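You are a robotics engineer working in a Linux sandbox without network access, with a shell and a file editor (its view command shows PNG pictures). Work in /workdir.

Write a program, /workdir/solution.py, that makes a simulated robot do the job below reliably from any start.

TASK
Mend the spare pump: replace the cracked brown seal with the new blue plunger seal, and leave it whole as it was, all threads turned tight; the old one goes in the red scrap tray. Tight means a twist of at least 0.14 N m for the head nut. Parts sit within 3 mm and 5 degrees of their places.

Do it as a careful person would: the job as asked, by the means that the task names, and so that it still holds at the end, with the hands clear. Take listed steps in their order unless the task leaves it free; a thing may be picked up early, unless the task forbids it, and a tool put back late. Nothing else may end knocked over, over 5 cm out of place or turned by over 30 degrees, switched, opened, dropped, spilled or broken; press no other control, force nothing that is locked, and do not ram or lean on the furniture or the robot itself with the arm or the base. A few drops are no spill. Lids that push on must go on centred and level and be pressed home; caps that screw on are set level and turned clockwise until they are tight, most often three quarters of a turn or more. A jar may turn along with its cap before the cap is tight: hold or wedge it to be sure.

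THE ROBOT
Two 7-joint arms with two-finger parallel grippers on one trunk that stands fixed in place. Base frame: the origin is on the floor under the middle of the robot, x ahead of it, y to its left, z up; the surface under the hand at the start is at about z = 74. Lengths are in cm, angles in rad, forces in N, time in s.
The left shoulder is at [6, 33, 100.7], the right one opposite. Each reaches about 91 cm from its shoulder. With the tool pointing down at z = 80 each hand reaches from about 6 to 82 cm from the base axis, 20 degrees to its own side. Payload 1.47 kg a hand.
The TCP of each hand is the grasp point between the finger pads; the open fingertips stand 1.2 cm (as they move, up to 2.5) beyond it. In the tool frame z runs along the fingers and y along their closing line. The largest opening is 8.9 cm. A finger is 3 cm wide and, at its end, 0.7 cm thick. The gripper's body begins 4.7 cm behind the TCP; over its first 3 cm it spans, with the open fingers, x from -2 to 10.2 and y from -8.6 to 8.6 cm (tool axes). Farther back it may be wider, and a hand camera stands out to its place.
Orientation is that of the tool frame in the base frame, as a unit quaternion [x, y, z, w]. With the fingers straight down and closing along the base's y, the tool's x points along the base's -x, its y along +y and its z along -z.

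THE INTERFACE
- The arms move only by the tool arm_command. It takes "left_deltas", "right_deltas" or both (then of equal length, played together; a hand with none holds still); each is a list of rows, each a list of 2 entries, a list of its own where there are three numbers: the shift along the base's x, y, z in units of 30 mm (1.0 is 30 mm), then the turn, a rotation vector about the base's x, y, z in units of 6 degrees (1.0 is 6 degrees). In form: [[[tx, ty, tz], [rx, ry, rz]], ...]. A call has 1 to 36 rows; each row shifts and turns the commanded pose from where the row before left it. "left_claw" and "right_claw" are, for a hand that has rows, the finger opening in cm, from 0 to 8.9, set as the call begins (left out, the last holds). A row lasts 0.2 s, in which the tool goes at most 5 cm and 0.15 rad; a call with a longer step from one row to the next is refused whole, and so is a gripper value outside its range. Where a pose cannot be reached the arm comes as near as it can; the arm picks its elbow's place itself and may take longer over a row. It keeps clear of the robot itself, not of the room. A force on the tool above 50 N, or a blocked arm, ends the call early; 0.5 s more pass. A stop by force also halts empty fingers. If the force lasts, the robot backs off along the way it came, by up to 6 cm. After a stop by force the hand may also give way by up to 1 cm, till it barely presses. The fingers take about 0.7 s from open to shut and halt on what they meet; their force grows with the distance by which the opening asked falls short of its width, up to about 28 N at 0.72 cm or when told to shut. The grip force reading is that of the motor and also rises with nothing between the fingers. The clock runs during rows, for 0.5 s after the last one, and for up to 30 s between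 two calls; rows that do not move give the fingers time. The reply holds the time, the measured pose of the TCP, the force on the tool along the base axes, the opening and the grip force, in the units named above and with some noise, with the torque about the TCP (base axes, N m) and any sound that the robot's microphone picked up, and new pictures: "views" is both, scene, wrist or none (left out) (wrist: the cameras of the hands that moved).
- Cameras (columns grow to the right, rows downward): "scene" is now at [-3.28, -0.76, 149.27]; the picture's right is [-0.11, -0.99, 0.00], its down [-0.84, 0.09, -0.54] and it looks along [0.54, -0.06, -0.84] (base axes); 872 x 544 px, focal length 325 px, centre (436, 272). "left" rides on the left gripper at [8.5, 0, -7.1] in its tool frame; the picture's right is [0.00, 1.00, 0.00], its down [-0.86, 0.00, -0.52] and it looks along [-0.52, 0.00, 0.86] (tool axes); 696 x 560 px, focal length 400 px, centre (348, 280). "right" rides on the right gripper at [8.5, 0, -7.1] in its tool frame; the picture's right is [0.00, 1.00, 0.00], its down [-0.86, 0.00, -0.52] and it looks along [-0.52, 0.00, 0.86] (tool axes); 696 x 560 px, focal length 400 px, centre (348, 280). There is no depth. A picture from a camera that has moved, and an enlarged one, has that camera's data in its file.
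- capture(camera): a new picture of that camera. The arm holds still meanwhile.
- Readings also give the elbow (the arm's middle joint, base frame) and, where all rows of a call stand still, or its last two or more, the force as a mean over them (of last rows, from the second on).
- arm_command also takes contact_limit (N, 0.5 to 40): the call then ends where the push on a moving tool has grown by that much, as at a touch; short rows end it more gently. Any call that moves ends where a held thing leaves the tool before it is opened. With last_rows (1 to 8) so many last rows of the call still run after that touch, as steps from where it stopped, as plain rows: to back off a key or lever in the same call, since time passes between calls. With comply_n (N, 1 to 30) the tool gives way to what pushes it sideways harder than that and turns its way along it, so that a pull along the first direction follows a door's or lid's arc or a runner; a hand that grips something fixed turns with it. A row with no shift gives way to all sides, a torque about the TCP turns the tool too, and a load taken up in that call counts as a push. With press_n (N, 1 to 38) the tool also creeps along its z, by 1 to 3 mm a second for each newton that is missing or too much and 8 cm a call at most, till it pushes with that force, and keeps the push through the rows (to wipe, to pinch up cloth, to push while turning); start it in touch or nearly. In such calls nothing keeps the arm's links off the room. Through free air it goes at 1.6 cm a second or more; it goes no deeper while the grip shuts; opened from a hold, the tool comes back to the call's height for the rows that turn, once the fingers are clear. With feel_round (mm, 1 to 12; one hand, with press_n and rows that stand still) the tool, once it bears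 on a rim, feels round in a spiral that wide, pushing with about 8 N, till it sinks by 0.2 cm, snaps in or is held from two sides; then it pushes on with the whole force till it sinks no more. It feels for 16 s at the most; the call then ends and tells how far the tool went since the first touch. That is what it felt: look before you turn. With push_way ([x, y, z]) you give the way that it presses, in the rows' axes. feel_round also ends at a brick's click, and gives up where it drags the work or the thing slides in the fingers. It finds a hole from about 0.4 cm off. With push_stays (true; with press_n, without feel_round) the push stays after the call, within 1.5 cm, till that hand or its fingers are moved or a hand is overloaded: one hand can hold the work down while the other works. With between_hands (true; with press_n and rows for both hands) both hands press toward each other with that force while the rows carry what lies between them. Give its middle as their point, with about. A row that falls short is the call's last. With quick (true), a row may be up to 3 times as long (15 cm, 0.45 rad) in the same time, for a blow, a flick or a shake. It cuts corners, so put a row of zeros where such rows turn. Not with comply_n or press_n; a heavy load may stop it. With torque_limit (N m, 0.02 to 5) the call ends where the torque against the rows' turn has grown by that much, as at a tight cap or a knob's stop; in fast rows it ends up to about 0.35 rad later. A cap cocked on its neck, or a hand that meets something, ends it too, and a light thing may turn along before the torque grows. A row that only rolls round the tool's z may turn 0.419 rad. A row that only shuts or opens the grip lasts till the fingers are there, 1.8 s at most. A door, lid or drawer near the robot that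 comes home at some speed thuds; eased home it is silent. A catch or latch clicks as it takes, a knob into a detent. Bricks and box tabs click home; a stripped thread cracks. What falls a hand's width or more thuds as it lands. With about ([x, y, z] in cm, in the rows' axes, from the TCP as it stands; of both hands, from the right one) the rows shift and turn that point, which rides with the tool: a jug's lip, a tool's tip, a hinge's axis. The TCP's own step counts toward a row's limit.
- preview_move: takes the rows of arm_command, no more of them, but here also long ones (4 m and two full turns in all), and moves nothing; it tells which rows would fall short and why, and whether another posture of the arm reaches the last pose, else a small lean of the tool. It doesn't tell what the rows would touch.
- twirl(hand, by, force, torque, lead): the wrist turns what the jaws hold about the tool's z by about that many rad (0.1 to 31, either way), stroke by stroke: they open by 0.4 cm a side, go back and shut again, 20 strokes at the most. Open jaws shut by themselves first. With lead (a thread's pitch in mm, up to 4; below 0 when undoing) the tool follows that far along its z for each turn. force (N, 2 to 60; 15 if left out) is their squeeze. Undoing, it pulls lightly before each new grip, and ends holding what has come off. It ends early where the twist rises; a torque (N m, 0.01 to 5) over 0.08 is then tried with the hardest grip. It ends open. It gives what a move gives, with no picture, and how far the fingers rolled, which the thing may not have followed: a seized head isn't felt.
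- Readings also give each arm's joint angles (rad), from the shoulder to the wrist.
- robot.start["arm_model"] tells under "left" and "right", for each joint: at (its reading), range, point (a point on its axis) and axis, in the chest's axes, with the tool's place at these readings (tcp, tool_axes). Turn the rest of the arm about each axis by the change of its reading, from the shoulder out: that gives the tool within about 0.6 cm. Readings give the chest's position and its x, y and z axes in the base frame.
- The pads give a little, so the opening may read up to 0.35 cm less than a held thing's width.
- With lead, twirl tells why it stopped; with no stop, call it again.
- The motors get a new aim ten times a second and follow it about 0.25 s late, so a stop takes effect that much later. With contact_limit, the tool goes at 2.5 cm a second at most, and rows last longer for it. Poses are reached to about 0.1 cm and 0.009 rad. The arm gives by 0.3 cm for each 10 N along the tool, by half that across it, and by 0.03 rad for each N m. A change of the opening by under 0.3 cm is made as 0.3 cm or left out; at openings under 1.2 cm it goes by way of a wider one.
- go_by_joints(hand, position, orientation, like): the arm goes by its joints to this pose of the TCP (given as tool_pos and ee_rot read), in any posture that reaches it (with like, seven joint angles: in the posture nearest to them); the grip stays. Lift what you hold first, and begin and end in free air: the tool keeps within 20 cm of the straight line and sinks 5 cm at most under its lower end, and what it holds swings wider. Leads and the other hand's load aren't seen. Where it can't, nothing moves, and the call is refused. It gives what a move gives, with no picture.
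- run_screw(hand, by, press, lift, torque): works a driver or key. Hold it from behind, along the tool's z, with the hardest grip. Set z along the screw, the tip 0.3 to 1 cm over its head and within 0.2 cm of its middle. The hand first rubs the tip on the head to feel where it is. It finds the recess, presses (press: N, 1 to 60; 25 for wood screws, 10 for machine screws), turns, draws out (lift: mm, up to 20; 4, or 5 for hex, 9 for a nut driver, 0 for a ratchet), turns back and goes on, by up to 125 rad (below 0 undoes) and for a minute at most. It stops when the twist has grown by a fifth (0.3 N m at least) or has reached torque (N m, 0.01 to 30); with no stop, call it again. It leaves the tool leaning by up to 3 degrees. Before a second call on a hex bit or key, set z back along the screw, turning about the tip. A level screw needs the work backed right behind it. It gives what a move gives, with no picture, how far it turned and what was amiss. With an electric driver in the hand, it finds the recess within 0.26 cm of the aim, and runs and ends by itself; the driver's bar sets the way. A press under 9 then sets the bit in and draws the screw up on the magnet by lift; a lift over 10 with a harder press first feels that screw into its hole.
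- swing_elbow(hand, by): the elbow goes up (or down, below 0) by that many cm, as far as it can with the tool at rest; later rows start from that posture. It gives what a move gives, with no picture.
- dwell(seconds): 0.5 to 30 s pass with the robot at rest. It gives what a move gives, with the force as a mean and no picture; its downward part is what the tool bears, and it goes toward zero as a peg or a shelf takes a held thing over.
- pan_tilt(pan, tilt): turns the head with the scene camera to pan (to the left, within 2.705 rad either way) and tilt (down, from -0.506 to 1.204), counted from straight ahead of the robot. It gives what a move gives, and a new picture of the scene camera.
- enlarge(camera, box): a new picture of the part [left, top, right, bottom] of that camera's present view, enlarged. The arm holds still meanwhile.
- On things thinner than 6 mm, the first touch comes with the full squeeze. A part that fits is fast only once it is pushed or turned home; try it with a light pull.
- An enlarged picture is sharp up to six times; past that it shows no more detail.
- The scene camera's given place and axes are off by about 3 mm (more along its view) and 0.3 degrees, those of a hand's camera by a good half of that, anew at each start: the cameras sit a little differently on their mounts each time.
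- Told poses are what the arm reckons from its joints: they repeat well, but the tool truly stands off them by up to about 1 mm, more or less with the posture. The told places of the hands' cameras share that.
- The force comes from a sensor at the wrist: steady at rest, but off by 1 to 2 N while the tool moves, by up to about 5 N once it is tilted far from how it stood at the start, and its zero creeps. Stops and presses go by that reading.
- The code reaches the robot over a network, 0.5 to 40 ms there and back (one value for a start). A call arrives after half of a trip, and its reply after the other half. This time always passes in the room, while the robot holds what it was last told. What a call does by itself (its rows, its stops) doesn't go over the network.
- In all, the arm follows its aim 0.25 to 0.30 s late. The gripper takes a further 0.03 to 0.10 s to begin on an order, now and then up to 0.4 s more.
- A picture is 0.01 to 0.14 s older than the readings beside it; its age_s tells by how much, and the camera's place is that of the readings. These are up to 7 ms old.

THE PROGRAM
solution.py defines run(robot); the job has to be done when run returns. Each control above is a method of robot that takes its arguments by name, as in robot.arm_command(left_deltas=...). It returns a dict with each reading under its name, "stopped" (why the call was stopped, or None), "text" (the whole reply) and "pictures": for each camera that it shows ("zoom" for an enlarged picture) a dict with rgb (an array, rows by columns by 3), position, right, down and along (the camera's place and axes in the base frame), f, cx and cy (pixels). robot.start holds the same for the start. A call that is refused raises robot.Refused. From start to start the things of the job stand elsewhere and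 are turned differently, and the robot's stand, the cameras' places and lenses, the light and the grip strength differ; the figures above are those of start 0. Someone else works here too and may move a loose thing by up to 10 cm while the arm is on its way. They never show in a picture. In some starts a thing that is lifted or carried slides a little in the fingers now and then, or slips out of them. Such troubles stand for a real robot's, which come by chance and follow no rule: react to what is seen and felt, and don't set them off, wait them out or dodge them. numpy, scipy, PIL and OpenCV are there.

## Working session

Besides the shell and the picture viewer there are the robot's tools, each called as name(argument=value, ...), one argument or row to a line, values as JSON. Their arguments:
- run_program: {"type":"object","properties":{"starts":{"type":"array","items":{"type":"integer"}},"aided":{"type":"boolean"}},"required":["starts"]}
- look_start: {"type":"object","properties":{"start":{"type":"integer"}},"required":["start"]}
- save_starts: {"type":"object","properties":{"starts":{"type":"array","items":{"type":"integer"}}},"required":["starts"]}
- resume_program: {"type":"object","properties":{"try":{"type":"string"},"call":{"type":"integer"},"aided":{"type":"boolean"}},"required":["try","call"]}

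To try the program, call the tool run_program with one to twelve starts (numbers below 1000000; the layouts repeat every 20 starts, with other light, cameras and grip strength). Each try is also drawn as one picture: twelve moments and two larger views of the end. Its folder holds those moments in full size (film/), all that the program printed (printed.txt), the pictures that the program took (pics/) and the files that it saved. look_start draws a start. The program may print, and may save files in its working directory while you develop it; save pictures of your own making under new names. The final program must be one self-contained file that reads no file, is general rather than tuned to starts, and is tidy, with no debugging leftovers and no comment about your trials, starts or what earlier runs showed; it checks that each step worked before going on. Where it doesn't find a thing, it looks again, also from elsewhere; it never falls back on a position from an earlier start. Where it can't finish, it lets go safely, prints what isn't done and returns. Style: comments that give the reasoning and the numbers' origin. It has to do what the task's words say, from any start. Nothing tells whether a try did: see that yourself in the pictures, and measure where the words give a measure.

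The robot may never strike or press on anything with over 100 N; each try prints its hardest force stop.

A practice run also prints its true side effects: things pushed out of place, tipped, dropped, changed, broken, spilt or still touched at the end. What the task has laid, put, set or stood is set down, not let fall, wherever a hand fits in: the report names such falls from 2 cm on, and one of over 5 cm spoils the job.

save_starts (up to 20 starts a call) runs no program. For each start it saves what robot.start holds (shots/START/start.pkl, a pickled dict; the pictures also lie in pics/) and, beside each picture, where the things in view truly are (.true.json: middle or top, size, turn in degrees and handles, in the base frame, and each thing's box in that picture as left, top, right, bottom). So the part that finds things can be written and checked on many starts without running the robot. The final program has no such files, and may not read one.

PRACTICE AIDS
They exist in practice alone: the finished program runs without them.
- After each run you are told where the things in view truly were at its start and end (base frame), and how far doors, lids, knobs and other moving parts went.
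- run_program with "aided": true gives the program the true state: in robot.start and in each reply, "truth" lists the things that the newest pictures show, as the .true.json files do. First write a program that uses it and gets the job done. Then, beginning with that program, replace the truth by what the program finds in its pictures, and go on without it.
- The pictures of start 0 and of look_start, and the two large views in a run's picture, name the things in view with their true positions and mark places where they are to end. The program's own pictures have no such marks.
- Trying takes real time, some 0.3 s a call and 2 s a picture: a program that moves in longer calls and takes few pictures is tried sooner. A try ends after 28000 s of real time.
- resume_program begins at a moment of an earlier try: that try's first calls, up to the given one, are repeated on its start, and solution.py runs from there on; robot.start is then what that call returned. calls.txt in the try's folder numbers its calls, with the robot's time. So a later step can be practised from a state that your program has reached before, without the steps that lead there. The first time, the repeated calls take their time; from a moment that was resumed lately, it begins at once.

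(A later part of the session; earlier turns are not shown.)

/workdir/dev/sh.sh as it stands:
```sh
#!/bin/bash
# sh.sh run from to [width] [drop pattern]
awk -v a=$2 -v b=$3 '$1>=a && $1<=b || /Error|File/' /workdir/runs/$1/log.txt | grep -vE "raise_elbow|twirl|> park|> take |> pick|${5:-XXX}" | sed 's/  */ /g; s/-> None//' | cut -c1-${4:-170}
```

```bash
cd /workdir; dev/sh.sh 036_start11 1300 1420 | head -120
```

```text
 1304 . R to [ 47.07 -29.05 84.41] is [ 47.06 -29.13 87.84] [90.2 40. -0.1] F [-0.6 -0.6 -1.9] tw -0.06 TOUCH
 1308 . R to [ 47.2 -28.59 84.45] is [ 47.21 -28.6 88.36] [90.2 39.9 -0.1] F [-0.6 -0.7 -1.2] tw 0.02 TOUCH
 1312 . R to [ 46.79 -28.86 84.41] is [ 46.82 -28.88 88.22] [90.2 39.9 -0.2] F [ 0.7 -0.5 -3.9] tw -0.10 TOUCH
 1315 !! ease_down Trouble('the tee wrench does not go down into its place')
 1315 > regroup the tee wrench does not go down into its place
 1315 > return_wrench
 1315 > dock R stand 90.04 180 0.35 2.40
 1317 !! measure_wrench Trouble('the wrench is not to be made out in the fingers')
 1317 > regroup the wrench is not to be made out in the fingers
 1317 > return_wrench
 1317 > dock R stand 90.04 180 0.35 2.40
 1320 !! measure_wrench Trouble('the wrench is not to be made out in the fingers')
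 1320 > regroup the wrench is not to be made out in the fingers
 1320 > return_wrench
 1320 > dock R stand 90.04 180 0.35 2.40
 1324 !! measure_wrench Trouble('the wrench is not to be made out in the fingers')
 1324 > return_wrench
 1324 > dock R stand 90.04 180 0.35 2.40
 1327 !! measure_wrench Trouble('the wrench is not to be made out in the fingers')
 1327 > regroup the wrench is not to be made out in the fingers
 1327 > return_wrench
 1327 > dock R stand 90.04 180 0.35 2.40
 1330 !! measure_wrench Trouble('the wrench is not to be made out in the fingers')
 1330 > regroup the wrench is not to be made out in the fingers
 1330 > return_wrench
 1330 > dock R stand 90.04 180 0.35 2.40
 1334 !! measure_wrench Trouble('the wrench is not to be made out in the fingers')
 1334 > regroup the wrench is not to be made out in the fingers
 1334 > return_wrench
 1334 > dock R stand 90.04 180 0.35 2.40
 1337 !! measure_wrench Trouble('the wrench is not to be made out in the fingers')
 1337 > return_wrench
 1337 > dock R stand 90.04 180 0.35 2.40
 1340 !! measure_wrench Trouble('the wrench is not to be made out in the fingers')
 1340 > regroup the wrench is not to be made out in the fingers
 1340 > return_wrench
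 1340 > dock R stand 90.04 180 0.35 2.40
 1344 !! measure_wrench Trouble('the wrench is not to be made out in the fingers')
 1344 > regroup the wrench is not to be made out in the fingers
 1344 > return_wrench
 1344 > dock R stand 90.04 180 0.35 2.40
 1346 !! measure_wrench Trouble('the wrench is not to be made out in the fingers')
 1346 > regroup the wrench is not to be made out in the fingers
 1346 > return_wrench
 1346 > dock R stand 90.04 180 0.35 2.40
 1350 !! measure_wrench Trouble('the wrench is not to be made out in the fingers')
 1350 > return_wrench
 1350 > dock R stand 90.04 180 0.35 2.40
 1352 !! measure_wrench Trouble('the wrench is not to be made out in the fingers')
 1352 > regroup the wrench is not to be made out in the fingers
 1352 > return_wrench
 1352 > dock R stand 90.04 180 0.35 2.40
 1355 !! measure_wrench Trouble('the wrench is not to be made out in the fingers')
 1355 > regroup the wrench is not to be made out in the fingers
 1355 > return_wrench
 1355 > dock R stand 90.04 180 0.35 2.40
 1358 !! measure_wrench Trouble('the wrench is not to be made out in the fingers')
 1358 > regroup the wrench is not to be made out in the fingers
 1358 > return_wrench
 1358 > dock R stand 90.04 180 0.35 2.40
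 1362 !! measure_wrench Trouble('the wrench is not to be made out in the fingers')
 1362 > return_wrench
 1362 > dock R stand 90.04 180 0.35 2.40
 1365 !! measure_wrench Trouble('the wrench is not to be made out in the fingers')
 1365 > regroup the wrench is not to be made out in the fingers
 1365 > return_wrench
 1365 > dock R stand 90.04 180 0.35 2.40
 1368 !! measure_wrench Trouble('the wrench is not to be made out in the fingers')
 1368 > regroup the wrench is not to be made out in the fingers
 1368 > return_wrench
 1368 > dock R stand 90.04 180 0.35 2.40
 1371 !! measure_wrench Trouble('the wrench is not to be made out in the fingers')
 1371 > regroup the wrench is not to be made out in the fingers
 1371 > return_wrench
 1371 > dock R stand 90.04 180 0.35 2.40
 1373 STOP arm_command stopped in row 3 (right hand): the held thing left the tool; the commanded pose is now the measured one
 1373 !! dock Dropped('the tee wrench slipped out of the fingers')
 1373 > return_wrench
 1373 > dock R stand 90.04 180 0.35 2.40
 1375 !! measure_wrench Trouble('the wrench is not to be made out in the fingers')
 1375 > regroup the wrench is not to be made out in the fingers
 1375 > return_wrench
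 1375 > dock R stand 90.04 180 0.35 2.40
 1378 !! measure_wrench Trouble('the wrench is not to be made out in the fingers')
 1378 > regroup the wrench is not to be made out in the fingers
 1378 > return_wrench
 1378 > dock R stand 90.04 180 0.35 2.40
 1381 !! measure_wrench Trouble('the wrench is not to be made out in the fingers')
 1381 > regroup the wrench is not to be made out in the fingers
 1381 > return_wrench
 1381 > dock R stand 90.04 180 0.35 2.40
 1384 !! measure_wrench Trouble('the wrench is not to be made out in the fingers')
 1384 > return_wrench
 1384 > dock R stand 90.04 180 0.35 2.40
 1388 !! measure_wrench Trouble('the wrench is not to be made out in the fingers')
 1388 > regroup the wrench is not to be made out in the fingers
 1388 > return_wrench
 1388 > dock R stand 90.04 180 0.35 2.40
 1391 !! measure_wrench Trouble('the wrench is not to be made out in the fingers')
 1391 > regroup the wrench is not to be made out in the fingers
 1391 > return_wrench
 1391 > dock R stand 90.04 180 0.35 2.40
 1394 !! measure_wrench Trouble('the wrench is not to be made out in the fingers')
 1394 > regroup the wrench is not to be made out in the fingers
 1394 > return_wrench
 1394 > dock R stand 90.04 180 0.35 2.40
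 1397 !! measure_wrench Trouble('the wrench is not to be made out in the fingers')
 1397 > set_down R [ 43.49 -37.06 74. ] [90.27 40.01 0. ]
 1404 . R to [ 43.52 -37.75 83.71] is [ 43.53 -37.74 83.66] [90.3 40.1 -0. ] F [-0.4 0.1 -0.2] tw -0.03 
 1415 END cpu 34
```

```bash
cd /workdir; wc -l src/*; cat src/p6_job.py
```

```text
  161 src/p1_geometry.py
  161 src/p2_vision.py
  315 src/p3_things.py
  220 src/p4_hand.py
  363 src/p5_bench.py
  490 src/p6_job.py
 1710 total
# ----------------------------------------------------------------------------------- the job

FINGER_TIGHT = 0.1  # N m; the fingers slip on a nut from 0.13 N m on, short of what is asked
TIGHT = 0.33        # N m; the 0.14 that is asked, with room for the reading's scatter of 0.05


class Job(Bench):
    """The repair, step by step. Each step begins by looking, so that it can be tried again."""

    def __init__(self, robot):
        super().__init__(robot)
        self.studs = self.plunger = None  # the nuts' seats, and the old seal's x on the pump

    def on_pump(self, x, height=0.0, yaw=0.0):
        return self.pump.pose.carrying(Pose([x, 0, DECK + height], turn(yaw)))

    def slanted(self, hand):
        """Angles for work on the pump: the camera 30 degrees off its axis, so that no stud is in the way."""
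        return np.array([180 + wrap(self.pump.pose.yaw + 90 - 120 * hand.sign), 0, 0])

    @property
    def fitter(self):
        return self.hand_for(*[self.on_pump(x, 12).at for x in STUDS])

    # ----- looking at the pump

    def stack_on_pump(self, seated=False):
        """The stack's pose if it is on the studs, else None."""
        hand, seat = self.fitter, self.on_pump(0)
        self.travel(hand, seat.at + UP * 12, self.slanted(hand) + [30 * hand.sign, 0, 0], WIDE)
        view = hand.look()
        guesses = [self.on_pump(0, height, yaw) for height in np.arange(0, 0.1 if seated else 2.1, 0.3) for yaw in (-2, -1, 0, 1, 2)]
        rough = scan(view, self.stack.shape, guesses, 1.5 if seated else 0.1)
        pose = fit(view, self.stack.shape, rough, LEVEL_PLAY if seated else (0.04, 0.04, 0.3, 1, 1, 0.3))
        return pose if pose.match > 0.35 and self.stack.has_colour(view, pose) else None

    def nut_on(self, k, seated=False):
        """The pose of the nut on a stud, else None.

        One picture cannot tell height from distance, so either the stud's place is taken as known,
        or else that the nut is seated.
        """
        hand, seat = self.fitter, self.studs[k]
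        self.travel(hand, seat.at + UP * 6, self.slanted(hand), 3)
        view, shape = hand.look(seat.place(ring(1.5, 1))), self.nuts[k].shape
        rises = [0] if seated else np.arange(0, 1.4, 0.1)
        guesses = [Pose(seat.at + UP * rise, turn(yaw)) for rise in rises for yaw in range(0, 60, 10)]
        rough = scan(view, shape, guesses, 0.4 if seated else 0.06)
        pose = fit(view, shape, rough, LEVEL_PLAY if seated else (0.03, 0.03, 0.3, 0.01, 0.01, 8))
        return pose if pose.match > 0.45 else None

    def plunger_view(self, hand, x):
        seat = self.on_pump(x)
        self.travel(hand, seat.at + UP * 9, self.slanted(hand), None if hand.load else 4.2)
        return hand.look(seat.place(ring(2, 1)))

    def seal_on(self, view, seal, x):
        """The pose of that seal if it is down on the plunger at x, else None."""
        pose = scan(view, seal.shape, [self.on_pump(x)], 0.25)
        if pose.match > 0.3 and seal.has_colour(view, pose):
            return fit(view, seal.shape, pose, LEVEL_PLAY)
        return None

    def measure_pump(self):
        pose = self.stack_on_pump(seated=True)
        if pose is None:
            raise Trouble('the pump head is not to be seen from above')
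        self.pump.pose = Pose(np.append(pose.at[:2], TABLE), turn(pose.yaw))
        self.stack.pose = self.on_pump(0)
        self.studs = [self.on_pump(x, HEAD_TOP) for x in STUDS]
        for k in (1, 0):
            pose = self.nut_on(k, seated=True)
            if pose is None:
                raise Trouble('a head nut is not to be seen')
            self.studs[k].at[:2] = pose.at[:2]
            self.nuts[k].pose, self.nuts[k].lost = pose, False

    # ----- fitting a held thing

    def check_hold(self, hand):
        """Look whether the load has slid in the fingers. Till it has, its pose as taken is the more exact."""
        thing, view = hand.load, hand.look()
        tool, held = hand.tool, hand.held
        if thing.small:
            pose = scan(view, thing.held_shape, [Pose(held.at, tool.R @ attitude(ORIGIN) @ turn(thing.period / 2))], 1, tool.R)
            if pose.match < 0.25 or norm(pose.at - held.at) > 0.28 or not thing.has_colour(view, pose):
                raise Trouble(f'{thing.name} has slid in the fingers')
            return
        # Between flat pads a thing can only slide along them and turn about the closing line.
        guesses = [tool.carrying(Pose(ORIGIN, turn(0, pitch))).carrying(hand.hold) for pitch in np.arange(-12, 12.1, 1)]
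        rough = scan(view, thing.shape, guesses, 1.2, tool.R[:, [0, 2, 1]])
        pose = fit(view, thing.shape, rough, (0.15, 0.02, 0.15, 0.1, 1.5, 0.1), tool.R, tool.at)
        if pose.match < 0.3:
            raise Trouble(f'{thing.name} is not to be made out in the fingers')
        if norm(pose.place(thing.corners) - held.place(thing.corners), axis=1).max() > 0.3:
            hand.hold = tool.relative(pose)

    def over(self, hand, goal, height, near_yaw=None):
        """The TCP and the angles that have the load `height` over its goal."""
        pose = Pose(goal.at + UP * height, goal.R).carrying(hand.hold.relative(Pose(ORIGIN)))
        return pose.at, angles_of(pose.R, hand.angles[0] if near_yaw is None else near_yaw)

    def line_up(self, hand, goal, height, near_yaw):
        self.travel(hand, *self.over(hand, goal, height, near_yaw))
        self.check_hold(hand)

    def line_up_small(self, hand, at, height):
        """The same for a nut or seal, whose turn is free; returns the goal."""
        angles = self.slanted(hand)
        goal = Pose(at, attitude(angles) @ hand.hold.R)
        self.line_up(hand, goal, height, angles[0])
        return goal

    def height_over(self, hand, goal):
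        return hand.held.at[2] - goal.at[2]

    def ease_down(self, hand, goal, rim, play):
        """Lower the load to its goal, into a fit that begins `rim` above that and leaves `play` all round.

        Where it stands on the rim, it is raised and tried a little aside, in a sunflower's pattern
        that leaves no gap as wide as the play. Where it rubs farther in, the hand leans on it and
        gives way to the push from the side.
        """
        offsets = [turn(137.5 * k) @ [0.7 * play * math.sqrt(k), 0, 0] for k in range(1, 61)]
        hand.go(*self.over(hand, goal, rim + 0.8), pace=0.5, touch=4)
        hand.rest()
        free, rubs = hand.force, 0
        while offsets and rubs < 6:
            hand.shift(-UP * (self.height_over(hand, goal) + 0.25), pace=0.15, touch=4)
            height = self.height_over(hand, goal)
            # What stays just short of its goal is there, and has slid down in the fingers.
            if height < 0.27 or (rubs >= 3 and height < min(1, rim - 0.3)):
                return
            if height < rim - 0.3:
                rubs += 1
                hand.shift(-UP * 0.2)
                # The arm gives 0.015 cm for each N from the side.
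                hand.shift(np.append(np.clip(0.03 * (hand.force - free)[:2], -0.1, 0.1), 0.2))
            else:
                hand.shift(UP * 0.5, pace=0.5)
                hand.go(*self.over(hand, Pose(goal.at + offsets.pop(0), goal.R), self.height_over(hand, goal)))
        raise Trouble(f'{hand.load.name} does not go down into its place')

    # ----- taking it apart

    def remove_nut(self, k):
        hand, nut = self.fitter, self.nuts[k]
        pose = self.nut_on(k)
        if pose is None:
            nut.lost = True
            return self.park(self.take(nut, self.studs[k].at + UP * HOVER))
        self.close_over(hand, nut, pose)
        for _ in range(6):
            stopped = hand.twirl(by=-31, lead=-PITCH)
            if 'come off' in stopped:
                break
            if 'nothing' in stopped:
                raise Trouble('the fingers lost the nut')
        else:
            raise Trouble('the nut does not come off')
        hand.load, hand.hold = nut, Pose([0, 0, fingertips(1.3) + 0.25], attitude(ORIGIN) @ turn(30))
        hand.shift(UP * 2.2, pace=0.5)
        hand.raise_elbow()
        self.park(hand)

    def close_over(self, hand, nut, pose):
        """Bring the open fingers down beside the flats of a nut on its stud."""
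        nut.pose = pose
        angles = hand.angles + [wrap(pose.yaw + 30 - hand.angles[0], 60), 0, 0]
        hand.go(np.append(pose.at[:2], hand.aim[2]), angles)
        at = pose.at + UP * (fingertips(1.3) + 0.23)
        if hand.go(at, pace=0.5, touch=5) and hand.aim[2] > at[2] + 0.3:
            raise Trouble('the fingers met something on the way to a nut')

    def remove_stack(self):
        hand, stack = self.fitter, self.stack
        pose = self.stack_on_pump()
        if pose is None:
            return self.hunt(stack)
        stack.pose = pose
        hand.claw(6.5)
        angles = np.array([hand.angles[0] + wrap(pose.yaw - hand.angles[0], 180), 0, 0])
        self.grasp(hand, stack, pose.at + UP * (fingertips(4.2) + 0.7), angles)
        # It weighs 10 N; much more than that means that it has caught on the studs.
        self.lift(hand, STUD_TOP + 1.8, 25)
        self.park(hand)

    def find_old_seal(self):
        for x in PLUNGERS[::-1]:
            self.old_seal.pose = self.seal_on(self.plunger_view(self.fitter, x), self.old_seal, x)
            if self.old_seal.pose:
                self.plunger = x
                return
        raise Trouble('neither plunger shows a brown seal')

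    def pull_off(self, hand, seal, pose):
        """From the place where `plunger_view` leaves the hand."""
        seal.pose = pose
        self.grasp(hand, seal, pose.at + UP * (fingertips(2.15) + 0.23), hand.angles)
        self.lift(hand, PLUNGER_TOP + 1)

    def scrap_old_seal(self):
        seal, tray, over = self.old_seal, self.tray, self.on_pump(self.plunger, 11).at
        hand = next((hand for hand in self.hands if hand.reaches(over, tray.middle + UP * 11)), self.fitter)
        pose = norm((seal.middle - over)[:2]) < 3 and self.seal_on(self.plunger_view(hand, self.plunger), seal, self.plunger)
        if pose:
            self.pull_off(hand, seal, pose)
        else:
            hand = self.take(seal, tray.middle + UP * 11)
        for _ in range(5):
            above = tray.middle + UP * 11
            if not hand.reaches(above):
                self.park(hand, self.hand_for(above))
                hand = self.take(seal, above)
            angles = np.array([np.clip(hand.angles[0], hand.facing(above) - 90, hand.facing(above) + 90), 0, 0])
            self.travel(hand, above - UP * 3, angles, stay_clear=True)
            if not self.see(hand.look(), tray, 25):
                self.hunt(tray)
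            elif norm((tray.middle - hand.aim)[:2]) < 3:
                break
        self.set_down(hand, tray.pose.at + UP * TRAY_FLOOR, hand.angles)
        view = hand.look()
        if not (self.see(view, tray) and self.see(view, seal, 9) and (abs(tray.pose.local(seal.middle)[:2]) < (5.5, 4.5)).all()):
            raise Trouble('the brown seal is not in the tray')

    # ----- putting it together

    def fit_new_seal(self):
        hand, seal, seat = self.fitter, self.new_seal, self.on_pump(self.plunger)
        if norm((seal.middle - seat.at)[:2]) > 1:
            hand = self.take(seal, seat.at + UP * 11)
            self.slip_over_plunger(hand, seat)
        view = self.plunger_view(hand, self.plunger)
        pose = self.seal_on(view, seal, self.plunger)
        if pose is None:
            cocked = Pose(seat.at + UP * (PLUNGER_TOP - 0.7))
            if not seal.has_colour(view, cocked):
                self.hunt(seal)
                raise Trouble('the blue seal has fallen off its plunger')
            # Pressed down askew it would only wedge, so it comes off again, in a firmer grip.
            light, seal.squeeze = seal.squeeze, 1.8
            try:
                self.pull_off(hand, seal, cocked)
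            finally:
                seal.squeeze = light
            raise Trouble('the blue seal has caught on the end of its plunger')
        # Press it home with a fingertip on each side of the plunger, and feel how high it stands.
        hand.go(pose.at + UP * (PLUNGER_TOP + 0.5 + fingertips(1.5)), pace=1)
        hand.claw(1.5)
        hand.go(pose.at + UP * (0.7 + fingertips(1.5)), pace=0.15, touch=8)
        proud = hand.tool.at[2] - fingertips(1.5) - seat.at[2] - seal.size[2]
        hand.shift(UP * 3, pace=1)
        if proud > 0.25:
            raise Trouble('the blue seal is not home on its plunger')
        seal.pose = pose

    def slip_over_plunger(self, hand, seat):
        """The bore leaves 0.4 mm all round, so the plunger is measured just as the seal was."""
        view = self.plunger_view(hand, self.plunger)
        plunger = fit(view, PLUNGER_SHAPE, scan(view, PLUNGER_SHAPE, [seat], 0.3), LEVEL_PLAY)
        if plunger.match < 0.35:
            raise Trouble('the bare plunger is not to be seen')
        goal = self.line_up_small(hand, plunger.at, PLUNGER_TOP + 1.6)
        hand.go(*self.over(hand, goal, PLUNGER_TOP + 0.3), pace=0.4)
        # The squeezed bore drags with up to 5 N, and the light grip may slide down the seal. Once it
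        # is over the plunger's end that does no harm: let go, it springs round and is loose.
        with contextlib.suppress(Dropped):
            hand.go(*self.over(hand, goal, 0.05), pace=0.15, touch=11)
        self.release(hand, seat)

    def replace_stack(self):
        stack, seat = self.stack, self.on_pump(0)
        if norm((stack.middle - seat.at)[:2]) < 3:
            pose = self.stack_on_pump()
            if pose and pose.at[2] - seat.at[2] < 0.15:
                return
            self.remove_stack()
        hand = self.take(stack, *[self.on_pump(x, 12).at for x in STUDS])
        self.line_up(hand, seat, STUD_TOP + 1.6, hand.facing(seat.at))
        self.ease_down(hand, seat, STUD_TOP, 0.08)
        self.release(hand, seat)
        hand.shift(UP * HOVER)
        pose = self.stack_on_pump()
        if pose is None or norm(pose.at - seat.at) > 0.2:
            raise Trouble('the head is not down on its seat')

    def replace_nut(self, k):
        hand, nut, seat = self.fitter, self.nuts[k], self.studs[k]
        pose = norm((nut.middle - seat.at)[:2]) < 1.5 and self.nut_on(k)
        if pose:
            self.close_over(hand, nut, pose)
        else:
            hand = self.take(nut, *[self.on_pump(x, 12).at for x in STUDS])
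            rim = STUD_TOP - HEAD_TOP - THREAD
            self.ease_down(hand, self.line_up_small(hand, seat.at + UP * THREAD, rim + 1.6), rim, 0.07)
            hand.load, nut.pose = None, seat
        for _ in range(5):
            if hand.twirl(by=31, lead=PITCH, torque=FINGER_TIGHT):
                hand.twirl(by=7, lead=PITCH, torque=1.5 * FINGER_TIGHT)  # in case a rub passed for the seat
                break
        hand.claw(3)
        hand.shift(UP * 3.5, pace=1)
        hand.raise_elbow()
        pose = self.nut_on(k)
        if pose is None or pose.at[2] - seat.at[2] > 0.3:
            raise Trouble('a head nut has not run down')
        nut.pose, nut.lost = Pose(seat.at, pose.R), False

    # ----- the wrench

    def find_wrench(self, hand):
        """Measure the stand and the wrench in it, which may lean by a degree or two; False if it is empty."""
        stand, wrench, handle = self.stand, self.wrench, self.wrench.shape[:1]
        self.travel(hand, stand.pose.at + UP * 19, np.array([180 + wrap(stand.pose.yaw + 90, 180), 0, 0]), WIDE)
        view = hand.look()
        guesses = [stand.pose.carrying(Pose(UP * STAND_FLOOR, turn(yaw))) for yaw in range(-30, 31, 3)]
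        seen = fit(view, handle, scan(view, handle, guesses, 2), LEVEL_PLAY)
        there = seen.match > 0.4 and wrench.has_colour(view, seen)
        if there:
            view.hide(seen.place(handle[0].corners * [1.05, 1.3, 1]))  # or its edge passes for the stand's
        pose = settle(view, stand, [stand.pose.carrying(Pose(ORIGIN, turn(yaw))) for yaw in (-3, 0, 3)], 2)
        if pose is None:
            raise Trouble('the wrench stand is not to be seen')
        stand.pose, foot = pose, pose.at + UP * STAND_FLOOR
        if there:
            wrench.pose = Pose(foot, Rotation.from_rotvec(np.cross(UP, seen.at - foot) / HANDLE).as_matrix() @ seen.R)
        return there

    def recover_wrench(self, hand):
        """After a fall, find the wrench and stand it on its socket where that hand can take it."""
        for _ in range(4):
            self.hunt(self.wrench)
            if not self.wrench.lying:
                return
            self.park(self.pick(self.wrench, self.hands[::-1])[0], hand)
        raise Trouble('the fallen wrench could not be stood up')

    def take_wrench(self, hand):
        """By the handle, with the hand leaning 40 degrees: upright it would not reach the far nut."""
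        wrench = self.wrench
        if not self.find_wrench(hand):
            self.recover_wrench(hand)
        handy = hand.facing(wrench.pose.at) - 55
        angles = np.array([handy + wrap(wrench.pose.yaw - handy, 180), 40, 0])
        along = attitude(angles)[:, 2]
        handle = wrench.pose.place(UP * HANDLE)
        # The jaws set it upright across the closing line, so they go over its foot.
        across = attitude(angles)[:, 1]
        handle -= across * ((handle - wrench.pose.at) @ across)
        self.travel(hand, handle - 6 * along, angles, 4)
        if hand.go(handle - along, pace=0.5, touch=5):
            raise Trouble('the fingers met something on the way to the wrench')
        self.shut_on(hand, wrench, wrench.pose.place(UP * HANDLE), 1.6)
        self.lift(hand, STAND_TOP + 1)

    def measure_wrench(self, hand, view):
        """Between the pads the wrench can sag and swivel, and a side force of 3 N swivels it.

        The camera sees the handle end on. That end is found first, then the swivel about it that
        puts the socket where the picture has it.
        """
        shape, held, grip = self.wrench.shape, hand.held, UP * HANDLE
        end = grip + [3.7 * np.sign(held.local(view.camera.at)[0]), 0, 0]
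        upward, across = held.R[:, [2, 1]] * [1, 0.1], held.R[:, [1, 1]] / 2
        rough = scan(view, shape[:1], [held.pitched(angle, grip) for angle in range(-6, 7, 3)], 1.5, upward)
        rough = scan(view, shape[2:], [rough.pitched(angle, end) for angle in np.arange(-10, 10, 0.2)], 0.2, across)
        pose = fit(view, shape, rough, (0.03, 0.05, 0.3, 0.3, 2, 0.3), rough.R, rough.place(grip))
        if pose.match < 0.4:
            raise Trouble('the wrench is not to be made out in the fingers')
        hand.hold = hand.tool.relative(pose)

    def dock(self, hand, target, yaw, period, depth, rim):
        """Lower the socket over a nut or into the stand, in a turn that fits and leaves room to tighten."""
        def goal(at, yaw):
            ahead = hand.held.yaw - hand.angles[0]
            # Leaning so, the wrist turns freely between yaws of 20 and 100.
            return Pose(at + UP * depth, turn(ahead + 70 + wrap(yaw - ahead - 70, period)))

        # From a little aside and back, this hand's camera sees the target past the socket.
        rough = goal(target.pose.at, yaw)
        aside = attitude([self.over(hand, rough, 0, 70)[1][0], 0, 0]) @ [1.5, 2.5, 0]
        self.travel(hand, *self.over(hand, Pose(rough.at + aside, rough.R), rim + 2, 70))
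        view = hand.look()
        self.measure_wrench(hand, view)
        guesses = [target.pose.carrying(Pose(ORIGIN, turn(step))) for step in range(-12, 13, 3)]
        pose = fit(view, target.shape, scan(view, target.shape, guesses, 0.6), LEVEL_PLAY)
        if pose.match < 0.45:
            raise Trouble(f'{target.name} is not to be seen from the wrench')
        exact = goal(pose.at, yaw + wrap(pose.yaw - target.pose.yaw, 60))
        hand.go(*self.over(hand, exact, rim + 1.7))
        self.ease_down(hand, exact, rim, 0.05)

    def tighten(self, k):
        hand, nut = self.hands[1], self.nuts[k]
        if hand.load is None:
            self.take_wrench(hand)
        for _ in range(3):
            self.dock(hand, nut, nut.pose.yaw, 60, 0, nut.size[2])
            hand.shift(UP * 0.15)
            tip = hand.hold.at
            free, twist = hand.twist_about(tip), 0
            while twist < TIGHT and hand.angles[0] > 22:
                hand.swivel(-4, tip)
                twist = hand.twist_about(tip) - free
            nut.pose = Pose(nut.pose.at, turn(hand.held.yaw + 4))
            hand.swivel(4, tip)  # within the socket's play, to free it
            self.lift(hand, nut.size[2] + 1.7)
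            if twist >= TIGHT:
                return
        raise Trouble('the nut does not get tight')

    def return_wrench(self):
        hand = self.hands[1]
        if hand.load is None:
            if self.find_wrench(hand):
                return
            self.take_wrench(hand)
        self.dock(hand, self.stand, self.stand.pose.yaw, 180, STAND_FLOOR, STAND_TOP - STAND_FLOOR)
        self.release(hand, hand.held)
        hand.shift(-5 * attitude(hand.angles)[:, 2], pace=1)
        if not self.find_wrench(hand):
            raise Trouble('the wrench is not back in its stand')

    # ----- all of it

    def regroup(self, trouble):
        """After a mishap: note where a dropped thing fell, and get the hands empty and free of the work."""
        for hand in self.hands:
            thing = hand.load
            if isinstance(trouble, Stuck):
                hand.unwind()
            if thing and isinstance(trouble, Dropped):
                fallen, hand.load, thing.lost = hand.held, None, True
                thing.pose = Pose(np.append(fallen.at[:2], self.room(thing).floor(fallen.at)[0]), turn(fallen.yaw))
            elif thing is self.wrench and hand.held.tilt < 20:
                self.return_wrench()
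            elif thing:
                self.park(hand)
            elif norm(hand.aim - hand.home[0]) > 1:
                hand.claw(max(hand.opening, 3))
                hand.shift(UP * 3, pace=1)

    def insist(self, step, *arguments):
        for _ in range(7):
            try:
                return step(*arguments)
            except Trouble as first:
                trouble = first
            for _ in range(3):
                try:
                    self.regroup(trouble)
                    break
                except Trouble as further:
                    trouble = further
        raise trouble

    def leave(self):
        """Set down whatever is still held, if need be right where it is, and take the hands away."""
        for hand in self.hands:
            with contextlib.suppress(Trouble, self.robot.Refused):
                if hand.load:
                    self.park(hand)
            with contextlib.suppress(Trouble, self.robot.Refused):
                if hand.load:
                    hand.shift(UP * (TABLE - hand.held.at[2]), pace=0.3, touch=5)
                    self.release(hand, hand.held)
                self.retire(hand)

    def steps(self):
        return [('finding the things', self.survey), ('measuring the pump', self.measure_pump),
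                ('undoing the first nut', self.remove_nut, 0), ('undoing the second nut', self.remove_nut, 1),
                ('lifting the head off', self.remove_stack), ('finding the brown seal', self.find_old_seal),
                ('scrapping the brown seal', self.scrap_old_seal), ('fitting the blue seal', self.fit_new_seal),
                ('putting the head back', self.replace_stack),
                ('running the first nut down', self.replace_nut, 1), ('running the second nut down', self.replace_nut, 0),
                ('tightening the first nut', self.tighten, 1), ('tightening the second nut', self.tighten, 0),
                ('putting the wrench back', self.return_wrench)]


def run(robot):
    job = Job(robot)
    steps = job.steps()
    try:
        while steps:
            job.insist(*steps[0][1:])
            steps.pop(0)
        print('The pump is mended.')
    except (Trouble, robot.Refused) as trouble:
        print(f'Stopped, as {trouble}. Not done: ' + ', '.join(step[0] for step in steps) + '.')
    job.leave()
```

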